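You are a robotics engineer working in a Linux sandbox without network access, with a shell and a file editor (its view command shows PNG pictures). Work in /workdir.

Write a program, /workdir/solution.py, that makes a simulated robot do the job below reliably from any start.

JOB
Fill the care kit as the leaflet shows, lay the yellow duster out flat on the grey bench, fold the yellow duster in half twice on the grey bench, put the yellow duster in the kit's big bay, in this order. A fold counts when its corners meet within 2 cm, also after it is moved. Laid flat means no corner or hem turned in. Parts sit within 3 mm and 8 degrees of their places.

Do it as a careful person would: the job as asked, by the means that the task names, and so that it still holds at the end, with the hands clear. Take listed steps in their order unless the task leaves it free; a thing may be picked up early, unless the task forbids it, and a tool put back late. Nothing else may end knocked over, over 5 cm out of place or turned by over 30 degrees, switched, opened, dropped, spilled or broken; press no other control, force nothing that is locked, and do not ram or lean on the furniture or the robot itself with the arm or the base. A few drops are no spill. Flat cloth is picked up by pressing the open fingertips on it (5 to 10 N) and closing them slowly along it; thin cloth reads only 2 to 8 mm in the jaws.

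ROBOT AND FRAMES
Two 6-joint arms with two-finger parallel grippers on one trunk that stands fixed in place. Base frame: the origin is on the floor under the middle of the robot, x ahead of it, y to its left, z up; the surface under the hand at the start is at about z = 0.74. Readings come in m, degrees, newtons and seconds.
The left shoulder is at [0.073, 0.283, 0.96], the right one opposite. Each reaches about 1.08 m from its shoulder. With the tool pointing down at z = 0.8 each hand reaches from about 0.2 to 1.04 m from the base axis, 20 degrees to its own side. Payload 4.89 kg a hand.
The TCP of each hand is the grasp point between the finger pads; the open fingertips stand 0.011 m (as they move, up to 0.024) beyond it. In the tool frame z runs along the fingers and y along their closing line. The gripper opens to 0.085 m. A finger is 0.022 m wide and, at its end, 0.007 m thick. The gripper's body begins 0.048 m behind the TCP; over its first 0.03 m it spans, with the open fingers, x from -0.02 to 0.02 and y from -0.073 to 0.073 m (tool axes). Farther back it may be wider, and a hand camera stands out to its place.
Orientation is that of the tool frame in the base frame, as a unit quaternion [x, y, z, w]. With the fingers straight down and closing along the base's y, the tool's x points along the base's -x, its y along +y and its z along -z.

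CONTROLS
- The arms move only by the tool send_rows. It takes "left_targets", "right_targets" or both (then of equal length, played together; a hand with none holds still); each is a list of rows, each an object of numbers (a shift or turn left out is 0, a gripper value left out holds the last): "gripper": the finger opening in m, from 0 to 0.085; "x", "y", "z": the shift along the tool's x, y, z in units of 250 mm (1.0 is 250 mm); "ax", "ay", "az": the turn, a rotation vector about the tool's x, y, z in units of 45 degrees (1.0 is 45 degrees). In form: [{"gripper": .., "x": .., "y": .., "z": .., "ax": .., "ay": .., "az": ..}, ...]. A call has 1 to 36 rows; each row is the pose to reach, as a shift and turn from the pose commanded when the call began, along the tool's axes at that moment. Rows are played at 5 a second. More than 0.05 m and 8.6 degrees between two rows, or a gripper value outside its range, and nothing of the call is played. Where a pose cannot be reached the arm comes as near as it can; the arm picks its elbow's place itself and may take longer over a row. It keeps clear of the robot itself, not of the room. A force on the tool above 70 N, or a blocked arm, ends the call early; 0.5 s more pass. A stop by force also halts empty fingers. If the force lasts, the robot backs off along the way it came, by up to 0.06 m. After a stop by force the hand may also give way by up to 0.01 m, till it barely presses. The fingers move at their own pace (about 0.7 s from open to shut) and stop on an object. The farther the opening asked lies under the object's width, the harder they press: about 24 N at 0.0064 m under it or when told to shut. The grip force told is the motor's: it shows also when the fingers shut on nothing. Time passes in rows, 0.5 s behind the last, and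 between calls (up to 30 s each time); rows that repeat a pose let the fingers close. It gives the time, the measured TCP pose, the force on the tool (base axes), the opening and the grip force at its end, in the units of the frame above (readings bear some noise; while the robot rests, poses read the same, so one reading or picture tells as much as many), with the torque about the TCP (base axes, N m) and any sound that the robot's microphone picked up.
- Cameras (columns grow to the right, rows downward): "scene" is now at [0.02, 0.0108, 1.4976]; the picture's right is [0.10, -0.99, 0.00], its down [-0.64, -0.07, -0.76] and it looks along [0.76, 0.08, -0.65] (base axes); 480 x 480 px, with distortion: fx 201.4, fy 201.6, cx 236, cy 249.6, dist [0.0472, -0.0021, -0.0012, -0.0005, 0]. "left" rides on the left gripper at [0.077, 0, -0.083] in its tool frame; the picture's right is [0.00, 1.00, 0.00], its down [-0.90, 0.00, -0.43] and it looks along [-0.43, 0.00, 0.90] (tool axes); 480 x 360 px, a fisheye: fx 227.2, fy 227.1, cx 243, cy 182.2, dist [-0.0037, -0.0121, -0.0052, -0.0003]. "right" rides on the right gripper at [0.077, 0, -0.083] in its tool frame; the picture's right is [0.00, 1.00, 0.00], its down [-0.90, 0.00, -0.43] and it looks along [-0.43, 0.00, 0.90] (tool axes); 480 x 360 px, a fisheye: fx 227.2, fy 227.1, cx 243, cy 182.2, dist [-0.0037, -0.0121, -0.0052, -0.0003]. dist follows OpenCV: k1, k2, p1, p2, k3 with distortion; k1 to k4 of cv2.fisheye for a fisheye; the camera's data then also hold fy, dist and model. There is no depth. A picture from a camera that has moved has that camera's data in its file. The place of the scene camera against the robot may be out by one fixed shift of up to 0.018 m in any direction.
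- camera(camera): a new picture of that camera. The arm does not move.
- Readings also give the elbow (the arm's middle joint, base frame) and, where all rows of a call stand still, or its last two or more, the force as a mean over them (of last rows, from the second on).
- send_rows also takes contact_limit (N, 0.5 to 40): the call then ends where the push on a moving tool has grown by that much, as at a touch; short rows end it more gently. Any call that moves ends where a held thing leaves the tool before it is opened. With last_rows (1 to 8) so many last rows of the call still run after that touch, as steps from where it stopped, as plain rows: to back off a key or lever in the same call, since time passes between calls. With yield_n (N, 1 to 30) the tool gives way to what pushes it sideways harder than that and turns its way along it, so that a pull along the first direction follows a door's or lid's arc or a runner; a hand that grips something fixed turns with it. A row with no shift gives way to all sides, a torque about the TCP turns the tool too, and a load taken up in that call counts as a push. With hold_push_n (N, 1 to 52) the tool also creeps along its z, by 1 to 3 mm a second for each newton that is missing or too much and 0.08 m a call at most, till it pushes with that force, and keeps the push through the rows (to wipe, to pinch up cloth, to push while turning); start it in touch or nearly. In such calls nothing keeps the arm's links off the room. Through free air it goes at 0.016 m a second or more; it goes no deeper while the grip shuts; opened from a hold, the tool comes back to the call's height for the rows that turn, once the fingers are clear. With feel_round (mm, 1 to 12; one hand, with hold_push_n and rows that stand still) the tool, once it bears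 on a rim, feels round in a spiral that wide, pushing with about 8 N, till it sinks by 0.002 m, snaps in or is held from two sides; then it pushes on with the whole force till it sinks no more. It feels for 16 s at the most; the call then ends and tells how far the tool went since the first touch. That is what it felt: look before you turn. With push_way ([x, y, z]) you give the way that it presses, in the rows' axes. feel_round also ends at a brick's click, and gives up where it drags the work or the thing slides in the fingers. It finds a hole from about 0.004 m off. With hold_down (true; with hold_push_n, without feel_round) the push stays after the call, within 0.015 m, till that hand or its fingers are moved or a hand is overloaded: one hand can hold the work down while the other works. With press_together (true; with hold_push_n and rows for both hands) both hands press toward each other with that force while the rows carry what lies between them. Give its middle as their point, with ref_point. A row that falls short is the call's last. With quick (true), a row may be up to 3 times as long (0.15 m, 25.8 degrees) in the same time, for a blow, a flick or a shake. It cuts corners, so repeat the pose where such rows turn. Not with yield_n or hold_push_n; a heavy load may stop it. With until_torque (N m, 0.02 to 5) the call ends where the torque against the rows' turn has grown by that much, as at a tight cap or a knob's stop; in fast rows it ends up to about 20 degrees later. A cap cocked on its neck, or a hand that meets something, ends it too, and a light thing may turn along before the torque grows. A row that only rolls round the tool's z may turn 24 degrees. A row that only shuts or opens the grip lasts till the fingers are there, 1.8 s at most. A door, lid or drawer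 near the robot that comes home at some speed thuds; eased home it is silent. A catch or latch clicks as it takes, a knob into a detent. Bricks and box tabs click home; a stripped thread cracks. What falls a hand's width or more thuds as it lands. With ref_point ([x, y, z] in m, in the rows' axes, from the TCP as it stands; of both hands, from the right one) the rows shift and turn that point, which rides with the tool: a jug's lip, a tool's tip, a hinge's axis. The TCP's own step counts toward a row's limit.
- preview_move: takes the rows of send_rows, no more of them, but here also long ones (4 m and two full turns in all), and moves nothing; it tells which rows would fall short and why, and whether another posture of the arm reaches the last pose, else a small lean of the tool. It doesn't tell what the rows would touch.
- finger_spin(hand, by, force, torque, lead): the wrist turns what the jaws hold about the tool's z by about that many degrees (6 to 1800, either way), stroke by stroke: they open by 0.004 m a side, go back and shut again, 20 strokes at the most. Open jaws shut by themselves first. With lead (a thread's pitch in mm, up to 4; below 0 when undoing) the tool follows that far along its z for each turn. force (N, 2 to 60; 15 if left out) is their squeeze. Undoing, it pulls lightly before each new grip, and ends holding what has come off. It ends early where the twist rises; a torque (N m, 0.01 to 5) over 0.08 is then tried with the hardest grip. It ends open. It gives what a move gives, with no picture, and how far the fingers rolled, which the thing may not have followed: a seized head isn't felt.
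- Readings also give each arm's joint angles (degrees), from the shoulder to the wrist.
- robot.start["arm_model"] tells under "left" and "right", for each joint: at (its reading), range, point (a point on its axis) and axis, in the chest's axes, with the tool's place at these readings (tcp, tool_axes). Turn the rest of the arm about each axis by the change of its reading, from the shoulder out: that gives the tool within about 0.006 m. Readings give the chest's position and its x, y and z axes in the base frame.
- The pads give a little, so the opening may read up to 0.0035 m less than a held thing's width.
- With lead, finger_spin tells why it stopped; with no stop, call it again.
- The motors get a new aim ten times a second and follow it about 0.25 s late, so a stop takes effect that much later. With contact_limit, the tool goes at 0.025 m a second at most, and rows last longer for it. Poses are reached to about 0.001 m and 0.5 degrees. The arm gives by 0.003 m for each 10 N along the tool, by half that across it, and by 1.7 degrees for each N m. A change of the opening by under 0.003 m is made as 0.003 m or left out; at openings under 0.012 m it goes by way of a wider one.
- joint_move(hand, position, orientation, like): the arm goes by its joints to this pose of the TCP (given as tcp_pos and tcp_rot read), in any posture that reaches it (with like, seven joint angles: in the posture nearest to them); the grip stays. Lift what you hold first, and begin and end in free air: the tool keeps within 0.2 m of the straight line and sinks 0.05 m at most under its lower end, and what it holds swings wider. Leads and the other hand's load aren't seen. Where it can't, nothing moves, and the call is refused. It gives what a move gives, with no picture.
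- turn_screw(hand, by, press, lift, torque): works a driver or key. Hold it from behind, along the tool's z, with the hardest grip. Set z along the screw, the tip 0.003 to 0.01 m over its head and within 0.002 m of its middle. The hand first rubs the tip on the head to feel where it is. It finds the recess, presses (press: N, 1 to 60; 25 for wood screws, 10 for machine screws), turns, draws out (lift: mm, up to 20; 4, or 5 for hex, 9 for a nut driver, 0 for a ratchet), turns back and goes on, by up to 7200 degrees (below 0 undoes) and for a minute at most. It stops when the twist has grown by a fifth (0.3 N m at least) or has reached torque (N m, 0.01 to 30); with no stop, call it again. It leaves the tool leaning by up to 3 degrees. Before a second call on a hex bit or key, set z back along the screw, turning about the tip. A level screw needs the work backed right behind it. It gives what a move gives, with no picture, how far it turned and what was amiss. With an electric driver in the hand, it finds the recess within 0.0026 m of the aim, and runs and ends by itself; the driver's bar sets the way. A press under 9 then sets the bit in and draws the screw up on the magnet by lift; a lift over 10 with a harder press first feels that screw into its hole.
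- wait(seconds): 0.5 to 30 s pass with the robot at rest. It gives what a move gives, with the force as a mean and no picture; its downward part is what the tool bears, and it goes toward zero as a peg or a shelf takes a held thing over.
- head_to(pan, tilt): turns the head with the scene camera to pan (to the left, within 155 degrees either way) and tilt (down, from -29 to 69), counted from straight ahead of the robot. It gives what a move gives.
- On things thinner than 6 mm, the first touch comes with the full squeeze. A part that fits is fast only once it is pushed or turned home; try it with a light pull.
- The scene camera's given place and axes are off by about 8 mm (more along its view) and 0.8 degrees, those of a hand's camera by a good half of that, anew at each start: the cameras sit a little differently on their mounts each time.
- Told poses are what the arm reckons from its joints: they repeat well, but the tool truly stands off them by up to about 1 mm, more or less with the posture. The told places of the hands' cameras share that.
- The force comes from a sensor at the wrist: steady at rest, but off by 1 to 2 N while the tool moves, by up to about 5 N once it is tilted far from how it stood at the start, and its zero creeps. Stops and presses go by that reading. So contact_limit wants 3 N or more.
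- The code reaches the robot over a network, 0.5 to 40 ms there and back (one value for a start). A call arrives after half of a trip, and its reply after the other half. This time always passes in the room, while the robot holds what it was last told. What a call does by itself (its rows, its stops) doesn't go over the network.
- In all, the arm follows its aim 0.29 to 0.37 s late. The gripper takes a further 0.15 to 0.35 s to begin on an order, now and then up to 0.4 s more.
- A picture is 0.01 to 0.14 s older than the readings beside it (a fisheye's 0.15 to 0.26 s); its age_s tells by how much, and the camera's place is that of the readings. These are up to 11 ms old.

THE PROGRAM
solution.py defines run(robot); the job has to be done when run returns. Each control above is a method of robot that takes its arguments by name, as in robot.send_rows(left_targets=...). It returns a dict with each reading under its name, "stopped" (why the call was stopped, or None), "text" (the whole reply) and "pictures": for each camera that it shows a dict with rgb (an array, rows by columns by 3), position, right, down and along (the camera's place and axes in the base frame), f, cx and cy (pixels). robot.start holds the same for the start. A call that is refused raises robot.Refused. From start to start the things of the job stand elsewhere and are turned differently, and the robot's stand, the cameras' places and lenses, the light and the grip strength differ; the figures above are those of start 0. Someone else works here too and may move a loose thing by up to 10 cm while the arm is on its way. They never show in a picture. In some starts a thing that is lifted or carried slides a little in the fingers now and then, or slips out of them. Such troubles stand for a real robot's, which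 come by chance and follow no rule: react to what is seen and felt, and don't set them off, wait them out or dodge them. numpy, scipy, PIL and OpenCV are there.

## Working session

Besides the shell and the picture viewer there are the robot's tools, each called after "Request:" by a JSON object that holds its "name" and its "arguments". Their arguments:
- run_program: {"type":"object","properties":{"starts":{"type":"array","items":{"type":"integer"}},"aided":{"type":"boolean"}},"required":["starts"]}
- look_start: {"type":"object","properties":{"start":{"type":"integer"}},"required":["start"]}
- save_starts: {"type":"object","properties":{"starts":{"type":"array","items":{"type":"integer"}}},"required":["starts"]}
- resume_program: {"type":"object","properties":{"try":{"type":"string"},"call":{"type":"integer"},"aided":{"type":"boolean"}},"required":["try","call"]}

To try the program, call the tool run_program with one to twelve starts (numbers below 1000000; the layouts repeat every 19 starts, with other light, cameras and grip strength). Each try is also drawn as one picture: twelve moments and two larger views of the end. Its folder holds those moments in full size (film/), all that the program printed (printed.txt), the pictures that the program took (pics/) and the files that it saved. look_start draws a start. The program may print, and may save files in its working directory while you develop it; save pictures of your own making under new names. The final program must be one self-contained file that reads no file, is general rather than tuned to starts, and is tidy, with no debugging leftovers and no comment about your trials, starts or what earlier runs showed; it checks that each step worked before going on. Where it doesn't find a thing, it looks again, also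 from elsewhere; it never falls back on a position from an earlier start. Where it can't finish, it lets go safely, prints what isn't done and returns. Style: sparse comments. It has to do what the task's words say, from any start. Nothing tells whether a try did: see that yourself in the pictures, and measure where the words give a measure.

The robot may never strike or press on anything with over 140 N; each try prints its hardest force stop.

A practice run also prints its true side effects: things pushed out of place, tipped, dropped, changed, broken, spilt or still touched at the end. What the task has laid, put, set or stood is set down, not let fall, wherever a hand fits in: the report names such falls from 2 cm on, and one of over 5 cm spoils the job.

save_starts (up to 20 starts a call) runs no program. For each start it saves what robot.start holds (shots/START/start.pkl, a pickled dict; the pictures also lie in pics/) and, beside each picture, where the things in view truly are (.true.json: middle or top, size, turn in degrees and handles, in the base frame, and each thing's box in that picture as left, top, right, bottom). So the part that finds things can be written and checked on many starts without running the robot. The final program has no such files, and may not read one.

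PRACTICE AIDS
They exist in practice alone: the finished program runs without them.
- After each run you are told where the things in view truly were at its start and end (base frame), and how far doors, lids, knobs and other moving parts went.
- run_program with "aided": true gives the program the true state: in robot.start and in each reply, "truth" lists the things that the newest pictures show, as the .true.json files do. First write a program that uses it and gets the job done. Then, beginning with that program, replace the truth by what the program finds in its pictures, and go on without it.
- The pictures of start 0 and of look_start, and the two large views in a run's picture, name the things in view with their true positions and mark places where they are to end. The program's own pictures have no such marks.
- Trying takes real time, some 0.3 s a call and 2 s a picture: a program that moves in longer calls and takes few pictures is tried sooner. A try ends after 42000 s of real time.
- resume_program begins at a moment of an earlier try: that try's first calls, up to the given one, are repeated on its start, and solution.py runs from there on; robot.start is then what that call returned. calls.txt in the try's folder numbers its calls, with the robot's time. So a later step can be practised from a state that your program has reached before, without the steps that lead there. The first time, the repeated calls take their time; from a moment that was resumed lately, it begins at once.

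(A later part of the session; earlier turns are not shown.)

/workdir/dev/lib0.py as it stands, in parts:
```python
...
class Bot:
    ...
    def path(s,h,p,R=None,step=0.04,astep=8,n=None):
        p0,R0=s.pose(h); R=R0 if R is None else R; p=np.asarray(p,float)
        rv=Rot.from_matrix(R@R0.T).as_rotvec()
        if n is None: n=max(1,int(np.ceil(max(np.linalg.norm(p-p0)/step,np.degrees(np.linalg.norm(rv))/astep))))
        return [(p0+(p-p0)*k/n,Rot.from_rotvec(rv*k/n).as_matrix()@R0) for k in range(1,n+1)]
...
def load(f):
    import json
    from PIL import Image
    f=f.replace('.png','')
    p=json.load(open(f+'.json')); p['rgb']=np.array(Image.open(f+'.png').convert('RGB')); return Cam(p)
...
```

View /workdir/dev/a.png

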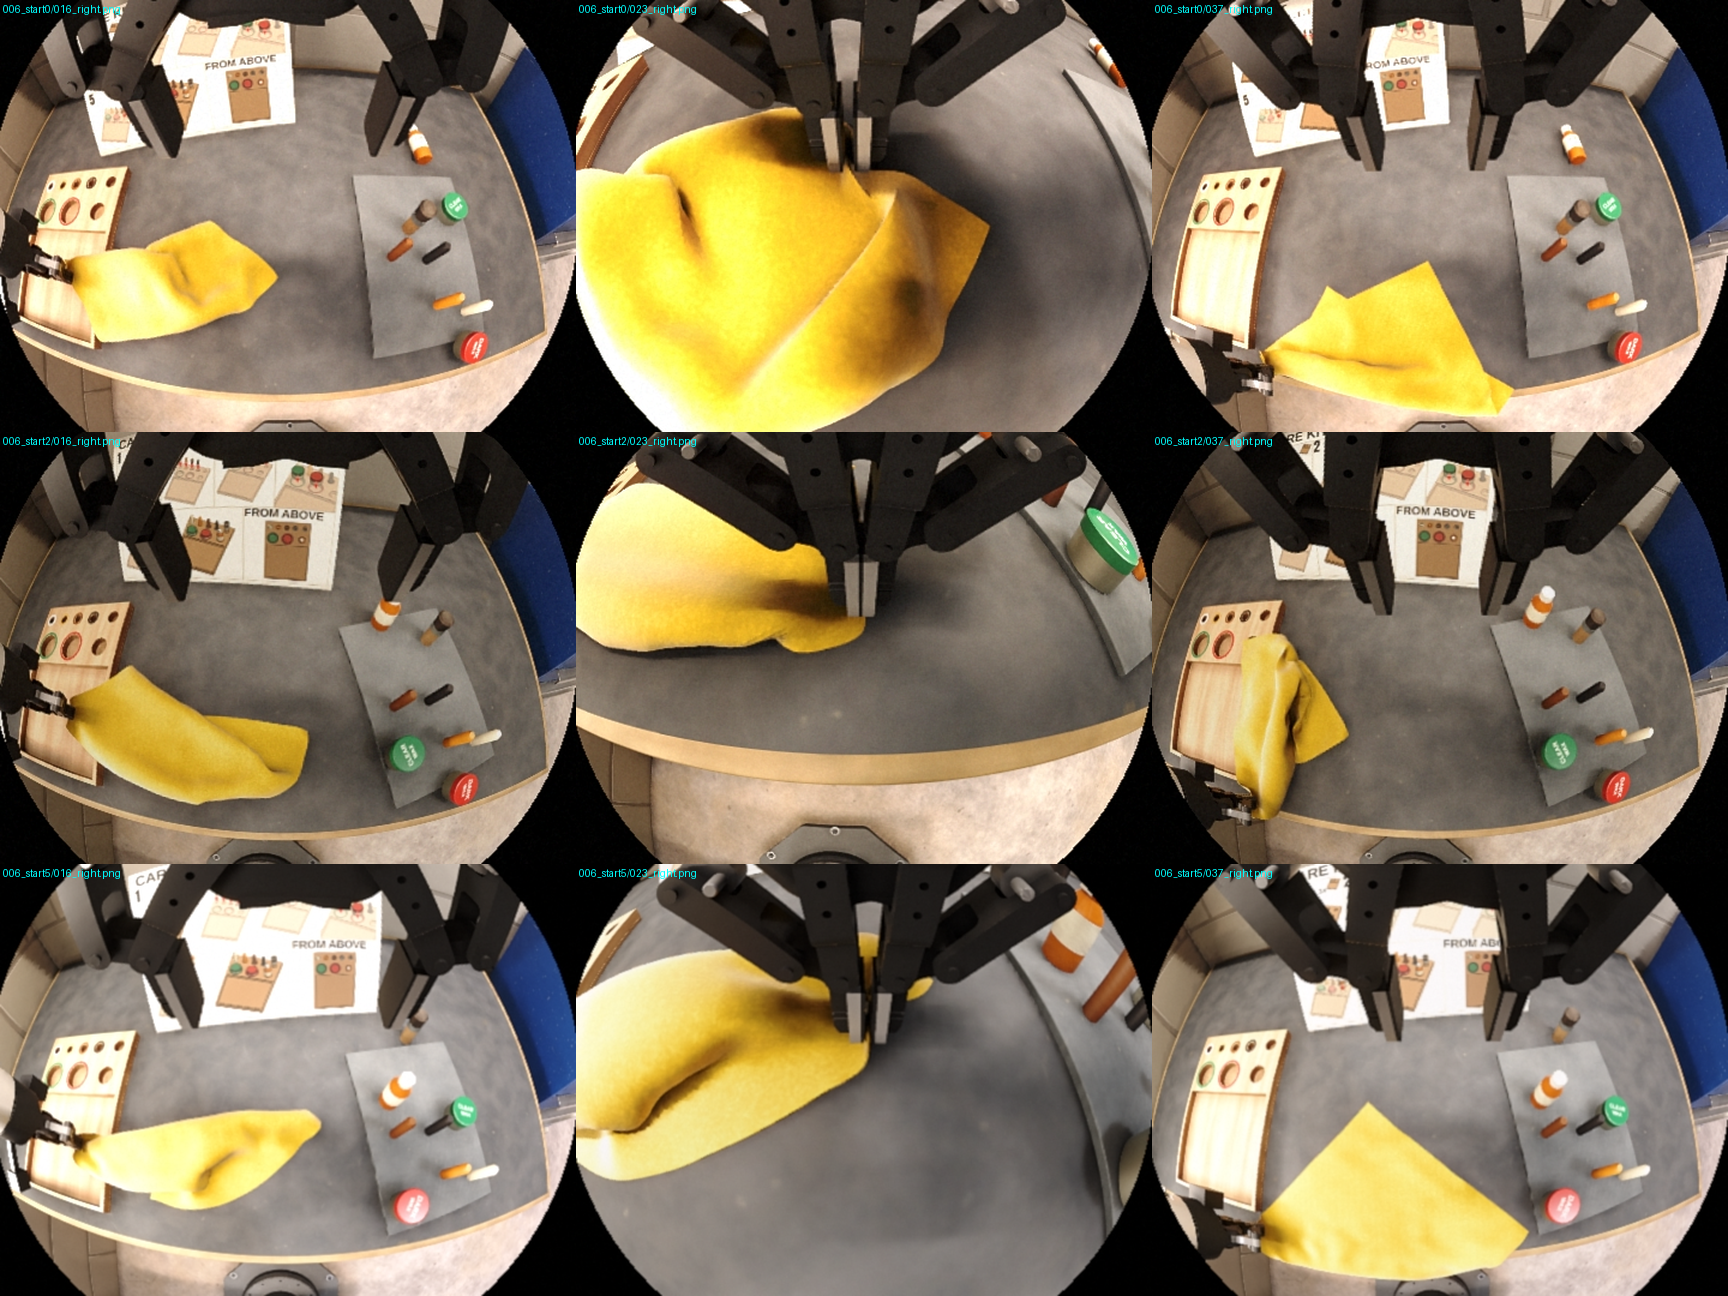

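```bash
cd /workdir; mkdir -p src; cat > src/a_base.py <<'E'
"""Fills the care kit, then spreads the duster, folds it twice and lays it in the big bay."""
import itertools

import cv2
import numpy as np
from scipy.optimize import least_squares
from scipy.spatial.transform import Rotation

BENCH = 0.74
UP = np.array([0.0, 0.0, 1.0])
OPEN = 0.085


class Trouble(Exception):
    """A step did not go as planned."""


# ---------------------------------------------------------------- geometry

def unit(v):
    v = np.asarray(v, float)
    return v / (np.linalg.norm(v, axis=-1, keepdims=True) + 1e-12)


def norm(v):
    return np.linalg.norm(v, axis=-1)


def at(xy, z):
    return np.array([xy[0], xy[1], z], float)


def heading(v):
    return float(np.degrees(np.arctan2(v[1], v[0])))


def toward(degrees):
    return np.array([np.cos(np.radians(degrees)), np.sin(np.radians(degrees)), 0.0])


def wrap(degrees, period=360):
    return (degrees + period / 2) % period - period / 2


def turn(axis, degrees):
    return Rotation.from_rotvec(unit(axis) * np.radians(degrees)).as_matrix()


def rotvec(R):
    return Rotation.from_matrix(R).as_rotvec()


def down(yaw=0.0, pitch=0.0):
    """Tool pointing down; at yaw 0 it closes along y, and pitch tips the fingers away from the camera."""
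    return turn(UP, yaw) @ turn([0, 1, 0], 180 - pitch)


def fingertip(opening):
    """How far the fingertips stand beyond the TCP."""
    return 0.0571 * np.sqrt(1 - ((opening / 2 - 0.0048) / 0.0571) ** 2) - 0.0322


# ---------------------------------------------------------------- cameras

class View:
    """A picture with its camera; mount is a correction of the camera's place, in its own axes."""

    def __init__(self, picture, mount=None):
        self.rgb = np.asarray(picture["rgb"])
        u, _, v = np.linalg.svd(np.array([picture["right"], picture["down"], picture["along"]], float).T)
        self.told = np.array(picture["position"], float), u @ v
        self.focal = np.array([picture["f"], picture.get("fy", picture["f"])])
        self.middle = np.array([picture["cx"], picture["cy"]])
        self.k = np.array(picture["dist"], float)
        self.fisheye = picture["model"] == "fisheye"
        self.remount(np.zeros(6) if mount is None else mount)

    def remount(self, mount):
        p, R = self.told
        self.p = p + R @ mount[:3]
        self.R = R @ Rotation.from_rotvec(mount[3:]).as_matrix()

    def project(self, points):
        q = (np.asarray(points, float) - self.p) @ self.R
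        k = self.k
        if self.fisheye:
            r = norm(q[..., :2]) + 1e-12
            t = np.minimum(np.arctan2(r, q[..., 2]), 1.5)
            s = t * t
            flat = q[..., :2] * (t * (1 + s * (k[0] + s * (k[1] + s * (k[2] + s * k[3])))) / r)[..., None]
        else:
            x, y = np.moveaxis(q[..., :2] / np.maximum(q[..., 2:], 1e-3), -1, 0)
            s = np.minimum(x * x + y * y, 9)
            m = 1 + s * (k[0] + s * (k[1] + s * k[4]))
            flat = np.stack([x * m + 2 * k[2] * x * y + k[3] * (s + 2 * x * x),
                             y * m + 2 * k[3] * x * y + k[2] * (s + 2 * y * y)], -1)
        return flat * self.focal + self.middle

    def sample(self, image, points):
        uv = self.project(points).astype(np.float32)
        return cv2.remap(image, uv[..., 0], uv[..., 1], cv2.INTER_LINEAR)


class Grid:
    """A level raster: rows run along x, columns along y."""

    def __init__(self, low, high, cell):
        self.low, self.cell = np.array(low[:2], float), cell
        self.shape = tuple(np.ceil((np.array(high[:2]) - self.low) / cell).astype(int))
        self.xy = self.low + cell * np.stack(np.indices(self.shape), -1)

    def points(self, z):
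        return np.dstack([self.xy, np.full(self.shape, z)])

    def place(self, index):
        return self.low + self.cell * np.asarray(index, float)

    def best(self, score):
        index = np.unravel_index(np.argmax(score), score.shape)
        return self.place(index), float(score[index])


# ---------------------------------------------------------------- arms

class Arm:
    def __init__(self, side, start):
        self.side = side
        model = start["arm_model"][side]
        joints = np.array(model["point"])
        normal = np.array(model["axis"][1])
        planar = joints - np.outer(joints @ normal, normal)
        self.base = joints[0] + np.array(start["chest position"])
        self.span = norm(planar[3] - planar[1]) + norm(planar[4] - planar[3])
        self.wrist = norm(planar[5] - planar[6])
        self.offset = (np.array(model["tcp"]) - joints[0]) @ normal
        self.length = norm(np.array(model["tcp"]) - joints[6])
        self.sign = np.sign(self.base[1])
        self.mount = np.zeros(6)
        self.grip = OPEN
        self.read(start)
        self.p, self.R = self.tcp, self.axes

    def read(self, reply):
        self.tcp = np.array(reply[self.side + "_tcp_pos"], float)
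        self.axes = Rotation.from_quat(reply[self.side + "_tcp_rot"]).as_matrix()
        self.force = np.array(reply.get(self.side + "_mean force", reply[self.side + "_contact_force"]), float)
        self.width = float(reply[self.side + "_gripper_width"])

    def wrist_joints(self, p, R):
        """Where the wrist's last and first joint are for this pose, and the normal of the arm's plane."""
        last = p - R[:, 2] * self.length
        d = last - self.base
        normal = toward(heading(d) + 90 - np.degrees(np.arcsin(np.clip(self.offset / norm(d[:2]), -1, 1))))
        return last, last - self.wrist * unit(np.cross(R[:, 2], normal)) - self.offset * normal, normal

    def reaches(self, p, R, spare=0.015):
        _, first, normal = self.wrist_joints(p, R)
        return 0.22 < norm(first - self.base) < self.span - spare and abs(R[:, 2] @ normal) < 0.92

    def leaning(self, p, R):
        """R, tipped away from the shoulder as far as it takes to reach p."""
        axis = np.cross(p - self.base, UP)
        for degrees in range(0, 65, 5):
            if self.reaches(p, turn(axis, degrees) @ R, 0.03):
                break
        return turn(axis, degrees) @ R

    def row(self, p, R, grip):
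        shift = self.R.T @ (p - self.p) / 0.25
        spin = np.degrees(rotvec(self.R.T @ R)) / 45
        return dict(zip(("x", "y", "z", "ax", "ay", "az", "gripper"), map(float, [*shift, *spin, grip])))


class Rig:
    """Both arms and the cameras, in base coordinates."""

    def __init__(self, robot):
        self.robot = robot
        self.left, self.right = Arm("left", robot.start), Arm("right", robot.start)
        self.arms = self.left, self.right

    def other(self, arm):
        return self.right if arm is self.left else self.left

    def play(self, rows, **options):
        """Plays rows of (place, axes, opening) for each arm; tells why they were stopped, if they were."""
        count = len(next(iter(rows.values())))
        for first in range(0, count, 36):
            part = {arm: r[first:first + 36] for arm, r in rows.items()}
            targets = {arm.side + "_targets": [arm.row(*row) for row in r] for arm, r in part.items()}
            reply = self.robot.send_rows(**targets, **options)
            stopped = reply["stopped"]
            for arm in self.arms:
                arm.read(reply)
            for arm, r in part.items():
                arm.p, arm.R, arm.grip = r[-1]
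                astray = norm(arm.tcp - arm.p) > 0.012 or norm(rotvec(arm.R.T @ arm.axes)) > 0.08
                if stopped or astray or "hold_push_n" in options:
                    arm.p, arm.R = arm.tcp, arm.axes
                if astray and not options:
                    stopped = stopped or "the %s hand fell short" % arm.side
            if stopped:
                return stopped
        return None

    def move(self, routes, speed=0.2, rest=0, **options):
        """Leads each arm through its waypoints (place, axes, opening); what is left out stays as it is."""
        last = {arm: (arm.p, arm.R, arm.grip) for arm in routes}
        rows = {arm: [] for arm in routes}
        for k in range(max(map(len, routes.values()))):
            goal = {}
            for arm, route in routes.items():
                given = (*route[k], None, None)[:3] if k < len(route) else (None,) * 3
                goal[arm] = tuple(old if new is None else new for old, new in zip(last[arm], given))
            spin = {arm: rotvec(goal[arm][1] @ last[arm][1].T) for arm in routes}
            steps = max(max(5 * norm(goal[arm][0] - last[arm][0]) / speed, np.degrees(norm(spin[arm])) / 7.5)
                        for arm in routes)
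            steps = max(1, int(np.ceil(steps - 1e-6)))
            for arm in routes:
                p, R, _ = last[arm]
                rows[arm] += [(p + s * (goal[arm][0] - p), Rotation.from_rotvec(s * spin[arm]).as_matrix() @ R,
                               goal[arm][2]) for s in np.arange(1, steps + 1) / steps]
            last = goal
        stopped = self.play({arm: r + r[-1:] * rest for arm, r in rows.items()}, **options)
        if stopped and not options:
            raise Trouble(stopped)
        return stopped

    def go(self, arm, p=None, R=None, grip=None, **options):
        return self.move({arm: [(p, R, grip)]}, **options)

    def settle(self, *arms):
        """Rests, then takes the measured poses as the commanded ones."""
        reply = self.robot.wait(seconds=0.5)
        for arm in self.arms:
            arm.read(reply)
        for arm in arms:
            arm.p, arm.R = arm.tcp, arm.axes

    def look(self, arm=None):
        name = arm.side if arm else "scene"
        return View(self.robot.camera(camera=name)["pictures"][name], arm.mount if arm else None)
E
cat > src/c_cloth.py <<'E'


# ---------------------------------------------------------------- seeing the duster

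SIDE = 0.30
PINCH = 0.034


def yellowness(view):
    r, g, b = np.moveaxis(cv2.GaussianBlur(view.rgb.astype(np.float32), (0, 0), 0.6), -1, 0)
    return ((g - b > 0.22 * g + 8) & (g - b > 0.66 * (r - b)) & (r > 0.85 * g)).astype(np.float32)


class Outline:
    """The duster's outline on the bench, anticlockwise, and its corners."""

    def __init__(self, mask, grid):
        mask = cv2.morphologyEx(mask.astype(np.uint8), cv2.MORPH_OPEN, np.ones((5, 5)))
        contours, _ = cv2.findContours(mask, cv2.RETR_EXTERNAL, cv2.CHAIN_APPROX_NONE)
        contour = max(contours, key=cv2.contourArea, default=None)
        self.area = 0 if contour is None else cv2.contourArea(contour) * grid.cell ** 2
        if self.area < 0.004:
            raise Trouble("the duster is not in sight")
        self.points = grid.place(contour[:, 0, ::-1])
        self.corners = grid.place(cv2.approxPolyDP(contour, 0.008 / grid.cell, True)[:, 0, ::-1])
        m = cv2.moments(contour)
        self.middle = grid.place([m["m01"] / m["m00"], m["m10"] / m["m00"]])
        self.after = np.roll(self.corners, -1, 0) - self.corners
        self.before = -np.roll(self.after, 1, 0)
        self.angles = np.array([(heading(b) - heading(a)) % 360 for a, b in zip(self.after, self.before)])

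    def squareness(self, i):
        """Near 1 where two straight hems meet at a right angle."""
        shorter = min(norm(self.after[i]), norm(self.before[i]))
        return np.exp(-((self.angles[i] - 90) / 14) ** 2) * min(1, shorter / 0.07)
E
cat > dev/dbg.py <<'E'
import os,time,pickle,numpy as np,cv2
np.set_printoptions(precision=4,suppress=True,linewidth=200)
class Spy:
    def __init__(s,robot):
        s._r=robot; s.start=robot.start; s.Refused=robot.Refused; s.T={}; s.n=0; s.t=robot.start.get('time',0); s.t0=time.time(); s._up(robot.start); s.log=[]
    def _up(s,r):
        for t in r.get('truth') or []: s.T[t['name']]=t
    def __getattr__(s,k):
        f=getattr(s._r,k)
        def g(**kw):
            r=f(**kw); s.n+=1; s.t=r.get('time',s.t); s.reply=r
            if k=='camera':
                s._up(r); c=kw['camera']; s.log.append((s.n,c,r.get('truth')))
                pickle.dump(s.log,open('truthlog.pkl','wb'))
            else: s.last=r
            tx=r['text'].split('time:')[0].strip()
            if k!='camera' and tx and 'as much as was asked' not in tx: print(f'   [{s.n}] {k}:',tx[:330])
            return r
        return g
    def say(s,*a): print(f'[{s.n} {s.t:.0f}s {time.time()-s.t0:.0f}r]',*a,flush=True)
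    def duster(s):
        d=s.T.get('yellow duster')
        return (d['own_corners'],d['lies_open'],d['top_z']) if d else None
def startno(): return int(os.getcwd().split('start')[-1].split('_')[0])
def draw(name,view,grid,o=None,pts=(),z=0.743,true=None):
    im=np.ascontiguousarray(view.sample(view.rgb,grid.points(z)))
    px=lambda p:tuple(int(v) for v in ((np.asarray(p[:2])-grid.low)/grid.cell)[::-1])
    if o is not None: cv2.polylines(im,[np.array([px(c) for c in o.corners])],True,(0,0,255),1)
    for p,c in zip(pts,[(255,0,0),(0,160,0)]*4): cv2.circle(im,px(p),9,c,2)
    for p in (true if true is not None else []): cv2.drawMarker(im,px(p),(255,0,255),cv2.MARKER_CROSS,10,2)
    cv2.imwrite(name,im[::-1,::-1,::-1])
E
cat > dev/exp1.py <<'E'
from dbg import *
def pinch(rig,spots):
    rig.move({a:[(at(a.p,max(a.p[2],0.90)),),(at(p,0.88),R,PINCH),(at(p,BENCH+fingertip(PINCH)+0.012),)] for a,(p,R) in spots.items()})
    rig.play({a:[(a.p,a.R,g) for g in [PINCH]*9+[0.027,0.02,0.013,0,0]] for a in spots},hold_push_n=7)
    for a in spots: print('  pinch',a.side,a.tcp,a.force,a.width,rig.robot.last[a.side+'_finger_force'])
    rig.move({a:[(a.p+0.03*UP,None,0.0)] for a in spots},speed=0.08)
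    rig.settle(*spots)
    rig.robot.say('w',[a.width for a in spots])
    return [a.width>0.001 for a in spots]
def pairs(o):
    n=len(o.corners); out=[]
    for i in range(n):
        j=(i+1)%n; L=norm(o.after[i]); u=unit(o.after[i]); inw=np.array([-u[1],u[0]])
        qi,qj=o.squareness(i),o.squareness(j)
        if L<0.16 or L>SIDE+0.03: continue
        ins=lambda a:0.022/np.tan(np.radians(np.clip(a,35,90))/2)*0.5+0.011
        p,q=o.corners[i]+u*ins(o.angles[i])+inw*0.011,o.corners[j]-u*ins(o.angles[j])+inw*0.011
        if max(qi,qj)>0.3: out.append((1+max(qi,qj)*min(L/SIDE,1)**2+(L>SIDE-0.03)*(0.5+min(qi,qj)),p,q,True))
    for i,j in itertools.combinations(range(n),2):
        if max(o.angles[i],o.angles[j])>150: continue
        p,q=[o.corners[k]+0.022*unit(unit(o.after[k])+unit(o.before[k])) for k in (i,j)]
        if norm(p-q)>0.11: out.append((min(norm(p-q),0.3)+0.1*(o.squareness(i)+o.squareness(j)),p,q,False))
    return sorted(out,key=lambda t:-t[0])
def run(robot):
    spy=Spy(robot); rig=Rig(spy); L,R=rig.arms
    bx,by,_=spy.T['grey bench']['top']; front=bx-0.34
    grid=Grid([front-0.03,by-0.32],[front+0.42,by+0.24],0.001)
    def park(a): return (at([0.42,a.sign*0.42+by*0.5],1.05),down(),OPEN)
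    def top():
        a=L if by>0 else R; p=at([front+0.22,by],1.08)
        rig.move({b:[(at(b.p,max(b.p[2],0.95)),)] for b in rig.arms})
        rig.move({a:[(p,a.leaning(p,down()),OPEN)],rig.other(a):[park(rig.other(a))]},rest=2)
        v=rig.look(a); return v,Outline(v.sample(yellowness(v),grid.points(0.743))>0.5,grid)
    for it in range(5):
        v,o=top(); spy.say('it',it,'area',round(o.area/SIDE**2,3),spy.duster())
        ch=None
        for s,p,q,hem in pairs(o):
            if p[1]<q[1]: p,q=q,p
            for p,q in ((p,q),(q,p)):
                yaw=heading(p-q)-90; yaw=wrap(yaw)
                if abs(yaw)<=110 and L.reaches(at(p,0.88),down(yaw)) and R.reaches(at(q,0.88),down(yaw)): ch=(s,p,q,hem,yaw); break
            if ch: break
        draw(f'top{it}.png',v,grid,o,ch[1:3] if ch else (),true=spy.duster()[0])
        if spy.duster()[1]>0.97 or it==4: break
        s,p,q,hem,yaw=ch; print('  choice',ch,o.angles.round())
        rig.move({a:[(at(x,1.0)+[0,a.sign*0.05,0],a.leaning(at(x,1.0),down(yaw)))] for a,x in ((L,p),(R,q))})
        ok=pinch(rig,{L:(p,down(yaw)),R:(q,down(yaw))})
        if not all(ok):
            rig.move({a:[(None,None,0.04)] for a in rig.arms}); continue
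        D=norm(p-q); mid=(p+q)/2
        def pose(x,z,D,yaw=0,y=None):
            y=by-max(0,D/2-0.15) if y is None else y
            o={}
            for a in rig.arms:
                P=at([x,y],z)+a.sign*D/2*toward(yaw+90); o[a]=(P,a.leaning(P,down(yaw)))
            return o
        def route(*ps): return {a:[x[a] for x in ps] for a in rig.arms}
        rig.move(route(pose(mid[0],0.92,D,yaw,mid[1]),pose(front+0.1,1.12,D,yaw/2),pose(front+0.06,1.14,D)))
        if not hem:
            st=rig.move({a:[(a.p+[0,a.sign*(0.44-D)/2,0],)] for a in rig.arms},speed=0.05,contact_limit=3)
            rig.settle(L,R); D=norm(L.p-R.p)-0.015; spy.say('taut',D,L.force,R.force)
        rig.look(); print('  hang',spy.duster())
        rig.move(route(pose(front-0.03,1.14,D),pose(front-0.03,0.88,D)))
        rig.move(route(pose(front+0.1,0.82,D),pose(front+0.27,0.79,D),pose(front+0.31,0.772,D)),speed=0.12)
        rig.look(); spy.say('laid',L.width,R.width,L.force,R.force,spy.duster())
        rig.move({a:[(None,None,0.03),(a.p+0.06*UP,)] for a in rig.arms},speed=0.1)
E
cat > dev/mk.sh <<'E'
#!/bin/bash
# dev build: sources + experiment
cd /workdir; (cat src/*.py; echo; echo "import sys; sys.path.insert(0,'/workdir/dev')"; cat dev/$1) > solution.py; python3 -m py_compile solution.py
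E
chmod +x dev/mk.sh; dev/mk.sh exp1.py; python3 -c "
import pickle,numpy as np
exec(open('solution.py').read())
s=pickle.load(open('shots/0/start.pkl','rb'))
for n in ('left','right'):
    a=Arm(n,s); print(a.base,a.span,a.wrist,a.offset,a.length,a.wrist_joints(a.p,a.R),down(), fingertip(0.085),fingertip(0))
"
```

```text
[0.0602 0.4201 0.96  ] 0.8170241465106651 0.14145147511346612 -0.13403965999999995 0.14200000000000002 (array([0.6485, 0.3411, 1.182 ]), array([0.4951, 0.4612, 1.182 ]), array([-0.0942,  0.9956,  0.    ])) [[-1.  0.  0.]
 [ 0.  1.  0.]
 [-0.  0. -1.]] 0.010684962399423875 0.0246978909978217
[ 0.0602 -0.4199  0.96  ] 0.8169187814247608 0.14133343313197183 0.13395082 0.14210017593233304 (array([ 0.6371, -0.2231,  1.1971]), array([ 0.5109, -0.3714,  1.1974]), array([-0.107 ,  0.9943,  0.    ])) [[-1.  0.  0.]
 [ 0.  1.  0.]
 [-0.  0. -1.]] 0.010684962399423875 0.0246978909978217
```

Request:
{"name": "run_program", "arguments": {"starts": [0,1,2,3,4,5,6,7,8,9,10,12], "aided": true}}

```text
start 0: the program crashed; ended at 126 s after 51 calls; force stops 0; side effects: duster is still touched; picture: runs/007_start0/film.png
truly, at the start (base frame, m): green wax tin middle [0.777, -0.27, 0.766], turned -60.0 degrees; red wax tin middle [0.543, -0.267, 0.763], turned 161.0 degrees; oil bottle middle [0.93, -0.247, 0.757], turned -87.0 degrees; cream filler stick middle [0.602, -0.271, 0.783], turned -89.0 degrees; orange filler stick middle [0.621, -0.216, 0.783], turned -89.0 degrees; brown filler stick middle [0.704, -0.144, 0.783], turned -89.0 degrees; black filler stick middle [0.696, -0.206, 0.783], turned -89.0 degrees; round wax brush middle [0.75, -0.182, 0.788], turned -178.0 degrees; yellow duster middle [0.71, 0.117, 0.761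], its own corners [[0.76, 0.178, 0.741], [0.799, 0.079, 0.741], [0.659, 0.146, 0.762], [0.68, 0.21, 0.741]], 20% lying open; grey bench top [0.845, 0.11, 0.74], turned -90.0 degrees; kit's big bay top [0.644, 0.435, 0.746], turned -90.0 degrees; polish parts board middle [0.706, -0.206, 0.744], turned -89.0 degrees; care kit tray middle [0.705, 0.435, 0.751], turned -90.0 degrees
truly, at the end (base frame, m): green wax tin middle [0.777, -0.27, 0.766], turned -60.0 degrees; red wax tin middle [0.543, -0.267, 0.763], turned 161.0 degrees; oil bottle middle [0.93, -0.247, 0.757], turned -87.0 degrees; cream filler stick middle [0.602, -0.271, 0.783], turned -89.0 degrees; orange filler stick middle [0.621, -0.216, 0.783], turned -89.0 degrees; brown filler stick middle [0.704, -0.144, 0.783], turned -89.0 degrees; black filler stick middle [0.696, -0.206, 0.783], turned -89.0 degrees; round wax brush middle [0.75, -0.182, 0.788], turned -178.0 degrees; yellow duster middle [0.663, 0.121, 0.744], its own corners [[0.825, -0.013, 0.742], [0.791, 0.194, 0.744], [0.534, 0.19, 0.786], [0.514, -0.027, 0.742]], 82% lying open; grey bench top [0.845, 0.11, 0.74], turned -90.0 degrees; kit's big bay top [0.644, 0.435, 0.746], turned -90.0 degrees; care kit tray middle [0.705, 0.435, 0.751], turned -90.0 degrees; care kit leaflet middle [1.043, 0.22, 0.873], turned -82.0 degrees; polish parts board middle [0.706, -0.206, 0.744], turned -89.0 degrees
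ce (np.float64(1.1961684670261479), array([0.8374, 0.016 ]), array([ 0.7155, -0.0389]), True, -65.74284961431027) [101. 218. 161. 160. 101. 121. 167.  72. 236. 100. 226. 137.]
  pinch left [0.8378 0.0171 0.7663] [-1.86 -0.39  5.72] 0.0064 9.4
  pinch right [ 0.7178 -0.0401  0.7656] [1.77 0.7  6.25] 0.004 4.5
[24 58s 356r] w [0.0028, 0.002]
  hang ([[0.528, -0.007, 0.887], [0.521, 0.052, 1.141], [0.516, 0.15, 1.044], [0.56, 0.216, 0.838]], 0.16, 1.141)
[29 68s 446r] laid 0.0028 0.002 [0.1 0.2 1.8] [-0.7  0.3  0.1] ([[0.591, -0.013, 0.741], [0.77, 0.044, 0.775], [0.707, 0.172, 0.75], [0.536, 0.195, 0.741]], 0.59, 0.778)
[33 76s 461r] it 2 area 0.698 ([[0.591, -0.013, 0.741], [0.765, 0.037, 0.749], [0.706, 0.172, 0.749], [0.536, 0.195, 0.741]], 0.61, 0.778)
  choice (np.float64(1.6735019181571902), array([0.8055, 0.0353]), array([0.6059, 0.0024]), True, -80.65242219033506) [ 91. 193.  90. 100. 129. 142. 155.]
  pinch left [0.8054 0.0353 0.7666] [-0.89  0.27  6.15] 0.0028 4.0
  pinch right [0.6071 0.0023 0.765 ] [1.95 0.73 6.28] 0.0032 4.7
[38 92s 540r] w [0.0028, 0.0028]
  hang ([[0.58, 0.01, 1.116], [0.553, 0.191, 1.105], [0.462, 0.177, 0.862], [0.549, -0.026, 0.853]], 0.19, 1.131)
[43 103s 602r] laid 0.0028 0.0028 [-0.7  0.2  0.6] [-0.9  0.8 -0.3] ([[0.828, 0.009, 0.748], [0.799, 0.19, 0.742], [0.514, 0.188, 0.744], [0.515, -0.027, 0.742]], 0.8, 0.762)
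[47 110s 615r] it 3 area 0.951 ([[0.825, -0.013, 0.742], [0.795, 0.19, 0.742], [0.514, 0.188, 0.744], [0.514, -0.027, 0.742]], 0.82, 0.766)
  choice (np.float64(1.7049111645123864), array([0.742, 0.233]), array([0.524, 0.233]), True, -90.0) [ 94. 170.  95. 172.  98. 106. 164.]
  pinch left [0.7422 0.2331 0.7656] [-0.38  0.7   5.78] 0.0012 1.1
  pinch right [0.5231 0.2329 0.7655] [-0.61  0.1   6.42] 0.0024 23.5
Traceback (most recent call last):
  File "solution.py", line 326, in run
    ok=pinch(rig,{L:(p,down(yaw)),R:(q,down(yaw))})
  File "solution.py", line 285, in pinch
    rig.move({a:[(a.p+0.03*UP,None,0.0)] for a in spots},speed=0.08)
    ~~~~~~~~^^^^^^^^^^^^^^^^^^^^^^^^^^^^^^^^^^^^^^^^^^^^^^^^^^^^^^^^
  File "solution.py", line 226, in move
    raise Trouble(stopped)
<run_path>.Trouble: stopped in row 2 (left hand): the held thing left the tool; the commanded pose is now the measured one

start 1: the program ran to its end; ended at 115 s after 46 calls; force stops 0; side effects: none; picture: runs/007_start1/film.png
truly, at the start (base frame, m): green wax tin middle [0.846, -0.156, 0.766], turned 48.0 degrees; red wax tin middle [0.563, -0.156, 0.766], turned -125.0 degrees; oil bottle middle [0.92, -0.259, 0.757], turned 89.0 degrees; cream filler stick middle [0.599, -0.278, 0.783], turned -89.0 degrees; orange filler stick middle [0.618, -0.224, 0.783], turned -89.0 degrees; brown filler stick middle [0.703, -0.153, 0.783], turned -89.0 degrees; black filler stick middle [0.693, -0.215, 0.783], turned -89.0 degrees; round wax brush middle [0.736, -0.254, 0.788], turned 76.0 degrees; yellow duster middle [0.665, 0.077, 0.761], its own corners [[0.732, 0.108, 0.748], [0.743, 0.009, 0.746], [0.628, 0.101, 0.792], [0.671, 0.191, 0.741]], 21% lying open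; grey bench top [0.845, 0.11, 0.74], turned -90.0 degrees; kit's big bay top [0.644, 0.435, 0.746], turned -90.0 degrees; care kit tray middle [0.705, 0.435, 0.751], turned -90.0 degrees
truly, at the end (base frame, m): green wax tin middle [0.879, -0.15, 0.758], turned 22.0 degrees; red wax tin middle [0.563, -0.156, 0.766], turned -125.0 degrees; oil bottle middle [0.92, -0.259, 0.757], turned 89.0 degrees; cream filler stick middle [0.599, -0.278, 0.783], turned -89.0 degrees; orange filler stick middle [0.618, -0.224, 0.783], turned -89.0 degrees; brown filler stick middle [0.745, -0.16, 0.756], turned -99.0 degrees; black filler stick middle [0.693, -0.215, 0.783], turned -89.0 degrees; round wax brush middle [0.736, -0.254, 0.788], turned 76.0 degrees; yellow duster middle [0.774, 0.089, 0.746], its own corners [[0.636, 0.076, 0.741], [0.838, -0.118, 0.755], [0.696, 0.054, 0.744], [0.814, 0.287, 0.741]], 46% lying open; grey bench top [0.845, 0.11, 0.74], turned -90.0 degrees; kit's big bay top [0.644, 0.435, 0.746], turned -90.0 degrees; care kit leaflet middle [1.059, 0.161, 0.873], turned -91.0 degrees; polish parts board middle [0.703, -0.215, 0.744], turned -89.0 degrees
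[3 4s 4r] it 0 area 0.229 ([[0.732, 0.108, 0.748], [0.743, 0.009, 0.746], [0.628, 0.101, 0.792], [0.671, 0.191, 0.741]], 0.21, 0.801)
  choice (np.float64(0.2528302829591448), array([0.67  , 0.1702]), array([0.7302, 0.0223]), False, 22.130987414418257) [ 98. 120. 254. 137. 116.  92. 326.  95. 101. 271. 117.  98. 133. 202.]
  pinch left [0.6707 0.1703 0.7656] [0.24 0.08 6.33] 0.0033 4.7
  pinch right [0.7306 0.0229 0.7672] [0.52 0.81 6.27] 0.0057 6.8
[8 21s 125r] w [0.0033, 0.0021]
[11 32s 201r] taut 0.3969002063607155 [ 0.24 -2.14 -0.36] [0.13 2.29 0.13]
  hang ([[0.549, 0.106, 0.938], [0.576, -0.096, 1.133], [0.473, 0.129, 0.977], [0.575, 0.316, 1.115]], 0.29, 1.135)
[15 38s 251r] laid 0.0033 0.0021 [-0.3 -1.1 -0.3] [-2.5  0.7  9. ] ([[0.625, 0.041, 0.741], [0.827, -0.136, 0.77], [0.629, 0.083, 0.741], [0.824, 0.26, 0.748]], 0.45, 0.772)
[19 46s 275r] it 1 area 0.552 ([[0.625, 0.041, 0.741], [0.832, -0.141, 0.771], [0.628, 0.081, 0.741], [0.828, 0.268, 0.741]], 0.47, 0.772)
  choice (np.float64(0.3006630829074986), array([0.8288, 0.2481]), array([ 0.8402, -0.1465]), False, 1.6454036896021478) [ 58. 214. 134. 120. 145. 148. 195. 108. 228. 100. 193. 159.]
  pinch left [0.8287 0.248  0.7656] [-0.32 -0.35  6.42] 0.0039 6.7
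  pinch right [ 0.8404 -0.1468  0.773 ] [-0.28  1.2   6.37] 0.0 23.7
[24 67s 382r] w [0.0024, 0.0]
[28 73s 396r] it 2 area 0.566 ([[0.625, 0.04, 0.741], [0.832, -0.145, 0.761], [0.632, 0.09, 0.741], [0.831, 0.268, 0.741]], 0.49, 0.769)
  choice (np.float64(0.32140186329412146), array([0.8394, 0.2456]), array([0.6516, 0.0432]), False, -42.866158814889275) [118.  99. 186. 204. 108. 119. 144. 197. 105. 233.  97. 189.]
  pinch left [0.8385 0.2442 0.7654] [-1.78 -1.68  5.75] 0.0021 31.8
  pinch right [0.6521 0.044  0.7661] [1.2  1.55 5.64] 0.0 25.6
[33 85s 444r] w [0.0021, 0.0]
[37 92s 458r] it 3 area 0.587 ([[0.633, 0.057, 0.741], [0.827, -0.131, 0.757], [0.705, 0.06, 0.744], [0.836, 0.283, 0.763]], 0.5, 0.768)
  choice (np.float64(1.538240791645501), array([0.7735, 0.2228]), array([0.66  , 0.0729]), True, -37.11686068327026) [ 95. 118. 187. 203. 137.  76. 159.  95. 190.]
  pinch left [0.774  0.2214 0.7659] [-1.27 -1.41  6.5 ] 0.0048 5.0
  pinch right [0.6603 0.0734 0.766 ] [0.91 1.21 6.36] 0.0003 31.9
[42 109s 527r] w [0.0024, 0.0003]
[46 115s 537r] it 4 area 0.548 ([[0.636, 0.076, 0.741], [0.838, -0.118, 0.755], [0.696, 0.054, 0.744], [0.814, 0.287, 0.741]], 0.46, 0.769)

start 2: the program ran to its end; ended at 118 s after 51 calls; force stops 0; side effects: none; picture: runs/007_start2/film.png
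truly, at the start (base frame, m): green wax tin middle [0.511, -0.24, 0.766], turned 22.0 degrees; red wax tin middle [0.444, -0.337, 0.764], turned 176.0 degrees; oil bottle middle [0.732, -0.236, 0.79], turned -5.0 degrees; cream filler stick middle [0.514, -0.383, 0.783], turned -76.0 degrees; orange filler stick middle [0.52, -0.326, 0.783], turned -76.0 degrees; brown filler stick middle [0.586, -0.238, 0.783], turned -76.0 degrees; black filler stick middle [0.591, -0.3, 0.783], turned -76.0 degrees; round wax brush middle [0.699, -0.319, 0.788], turned 16.0 degrees; yellow duster middle [0.604, -0.014, 0.762], its own corners [[0.658, 0.052, 0.741], [0.701, -0.037, 0.741], [0.585, 0.015, 0.797], [0.57, 0.09, 0.741]], 20% lying open; grey bench top [0.745, 0.01, 0.74], turned -90.0 degrees; kit's big bay top [0.544, 0.335, 0.746], turned -90.0 degrees; polish parts board middle [0.601, -0.298, 0.744], turned -76.0 degrees; care kit tray middle [0.605, 0.335, 0.751], turned -90.0 degrees; care kit leaflet middle [0.915, 0.045, 0.873], turned -95.0 degrees
truly, at the end (base frame, m): green wax tin middle [0.511, -0.24, 0.766], turned 22.0 degrees; red wax tin middle [0.444, -0.337, 0.764], turned 176.0 degrees; oil bottle middle [0.732, -0.236, 0.79], turned -5.0 degrees; cream filler stick middle [0.514, -0.383, 0.783], turned -76.0 degrees; orange filler stick middle [0.52, -0.326, 0.783], turned -76.0 degrees; brown filler stick middle [0.586, -0.238, 0.783], turned -76.0 degrees; black filler stick middle [0.591, -0.3, 0.783], turned -76.0 degrees; round wax brush middle [0.699, -0.319, 0.788], turned 16.0 degrees; yellow duster middle [0.601, 0.019, 0.743], its own corners [[0.685, -0.137, 0.76], [0.447, -0.128, 0.741], [0.462, 0.183, 0.741], [0.684, 0.149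, 0.743]], 85% lying open; grey bench top [0.745, 0.01, 0.74], turned -90.0 degrees; kit's big bay top [0.544, 0.335, 0.746], turned -90.0 degrees; polish parts board middle [0.601, -0.298, 0.744], turned -76.0 degrees; care kit leaflet middle [0.915, 0.045, 0.873], turned -95.0 degrees
array([0.5699, 0.0642]), array([ 0.5657, -0.0854]), False, -1.6013213898885397) [117. 215. 135. 101. 155. 157. 143. 288.  40. 230.  88. 265. 125. 101.]
  pinch left [0.5701 0.0633 0.7655] [-1.27  0.04  6.51] 0.004 3.3
  pinch right [ 0.5664 -0.0859  0.7682] [-0.42  0.31  6.16] 0.002 35.8
[8 21s 142r] w [0.0024, 0.002]
[11 28s 189r] taut 0.24160284487900752 [-0.36 -1.69 -0.14] [0.08 2.06 0.06]
  hang ([[0.447, 0.07, 0.86], [0.463, -0.156, 0.926], [0.468, -0.026, 1.121], [0.462, 0.142, 1.099]], 0.21, 1.124)
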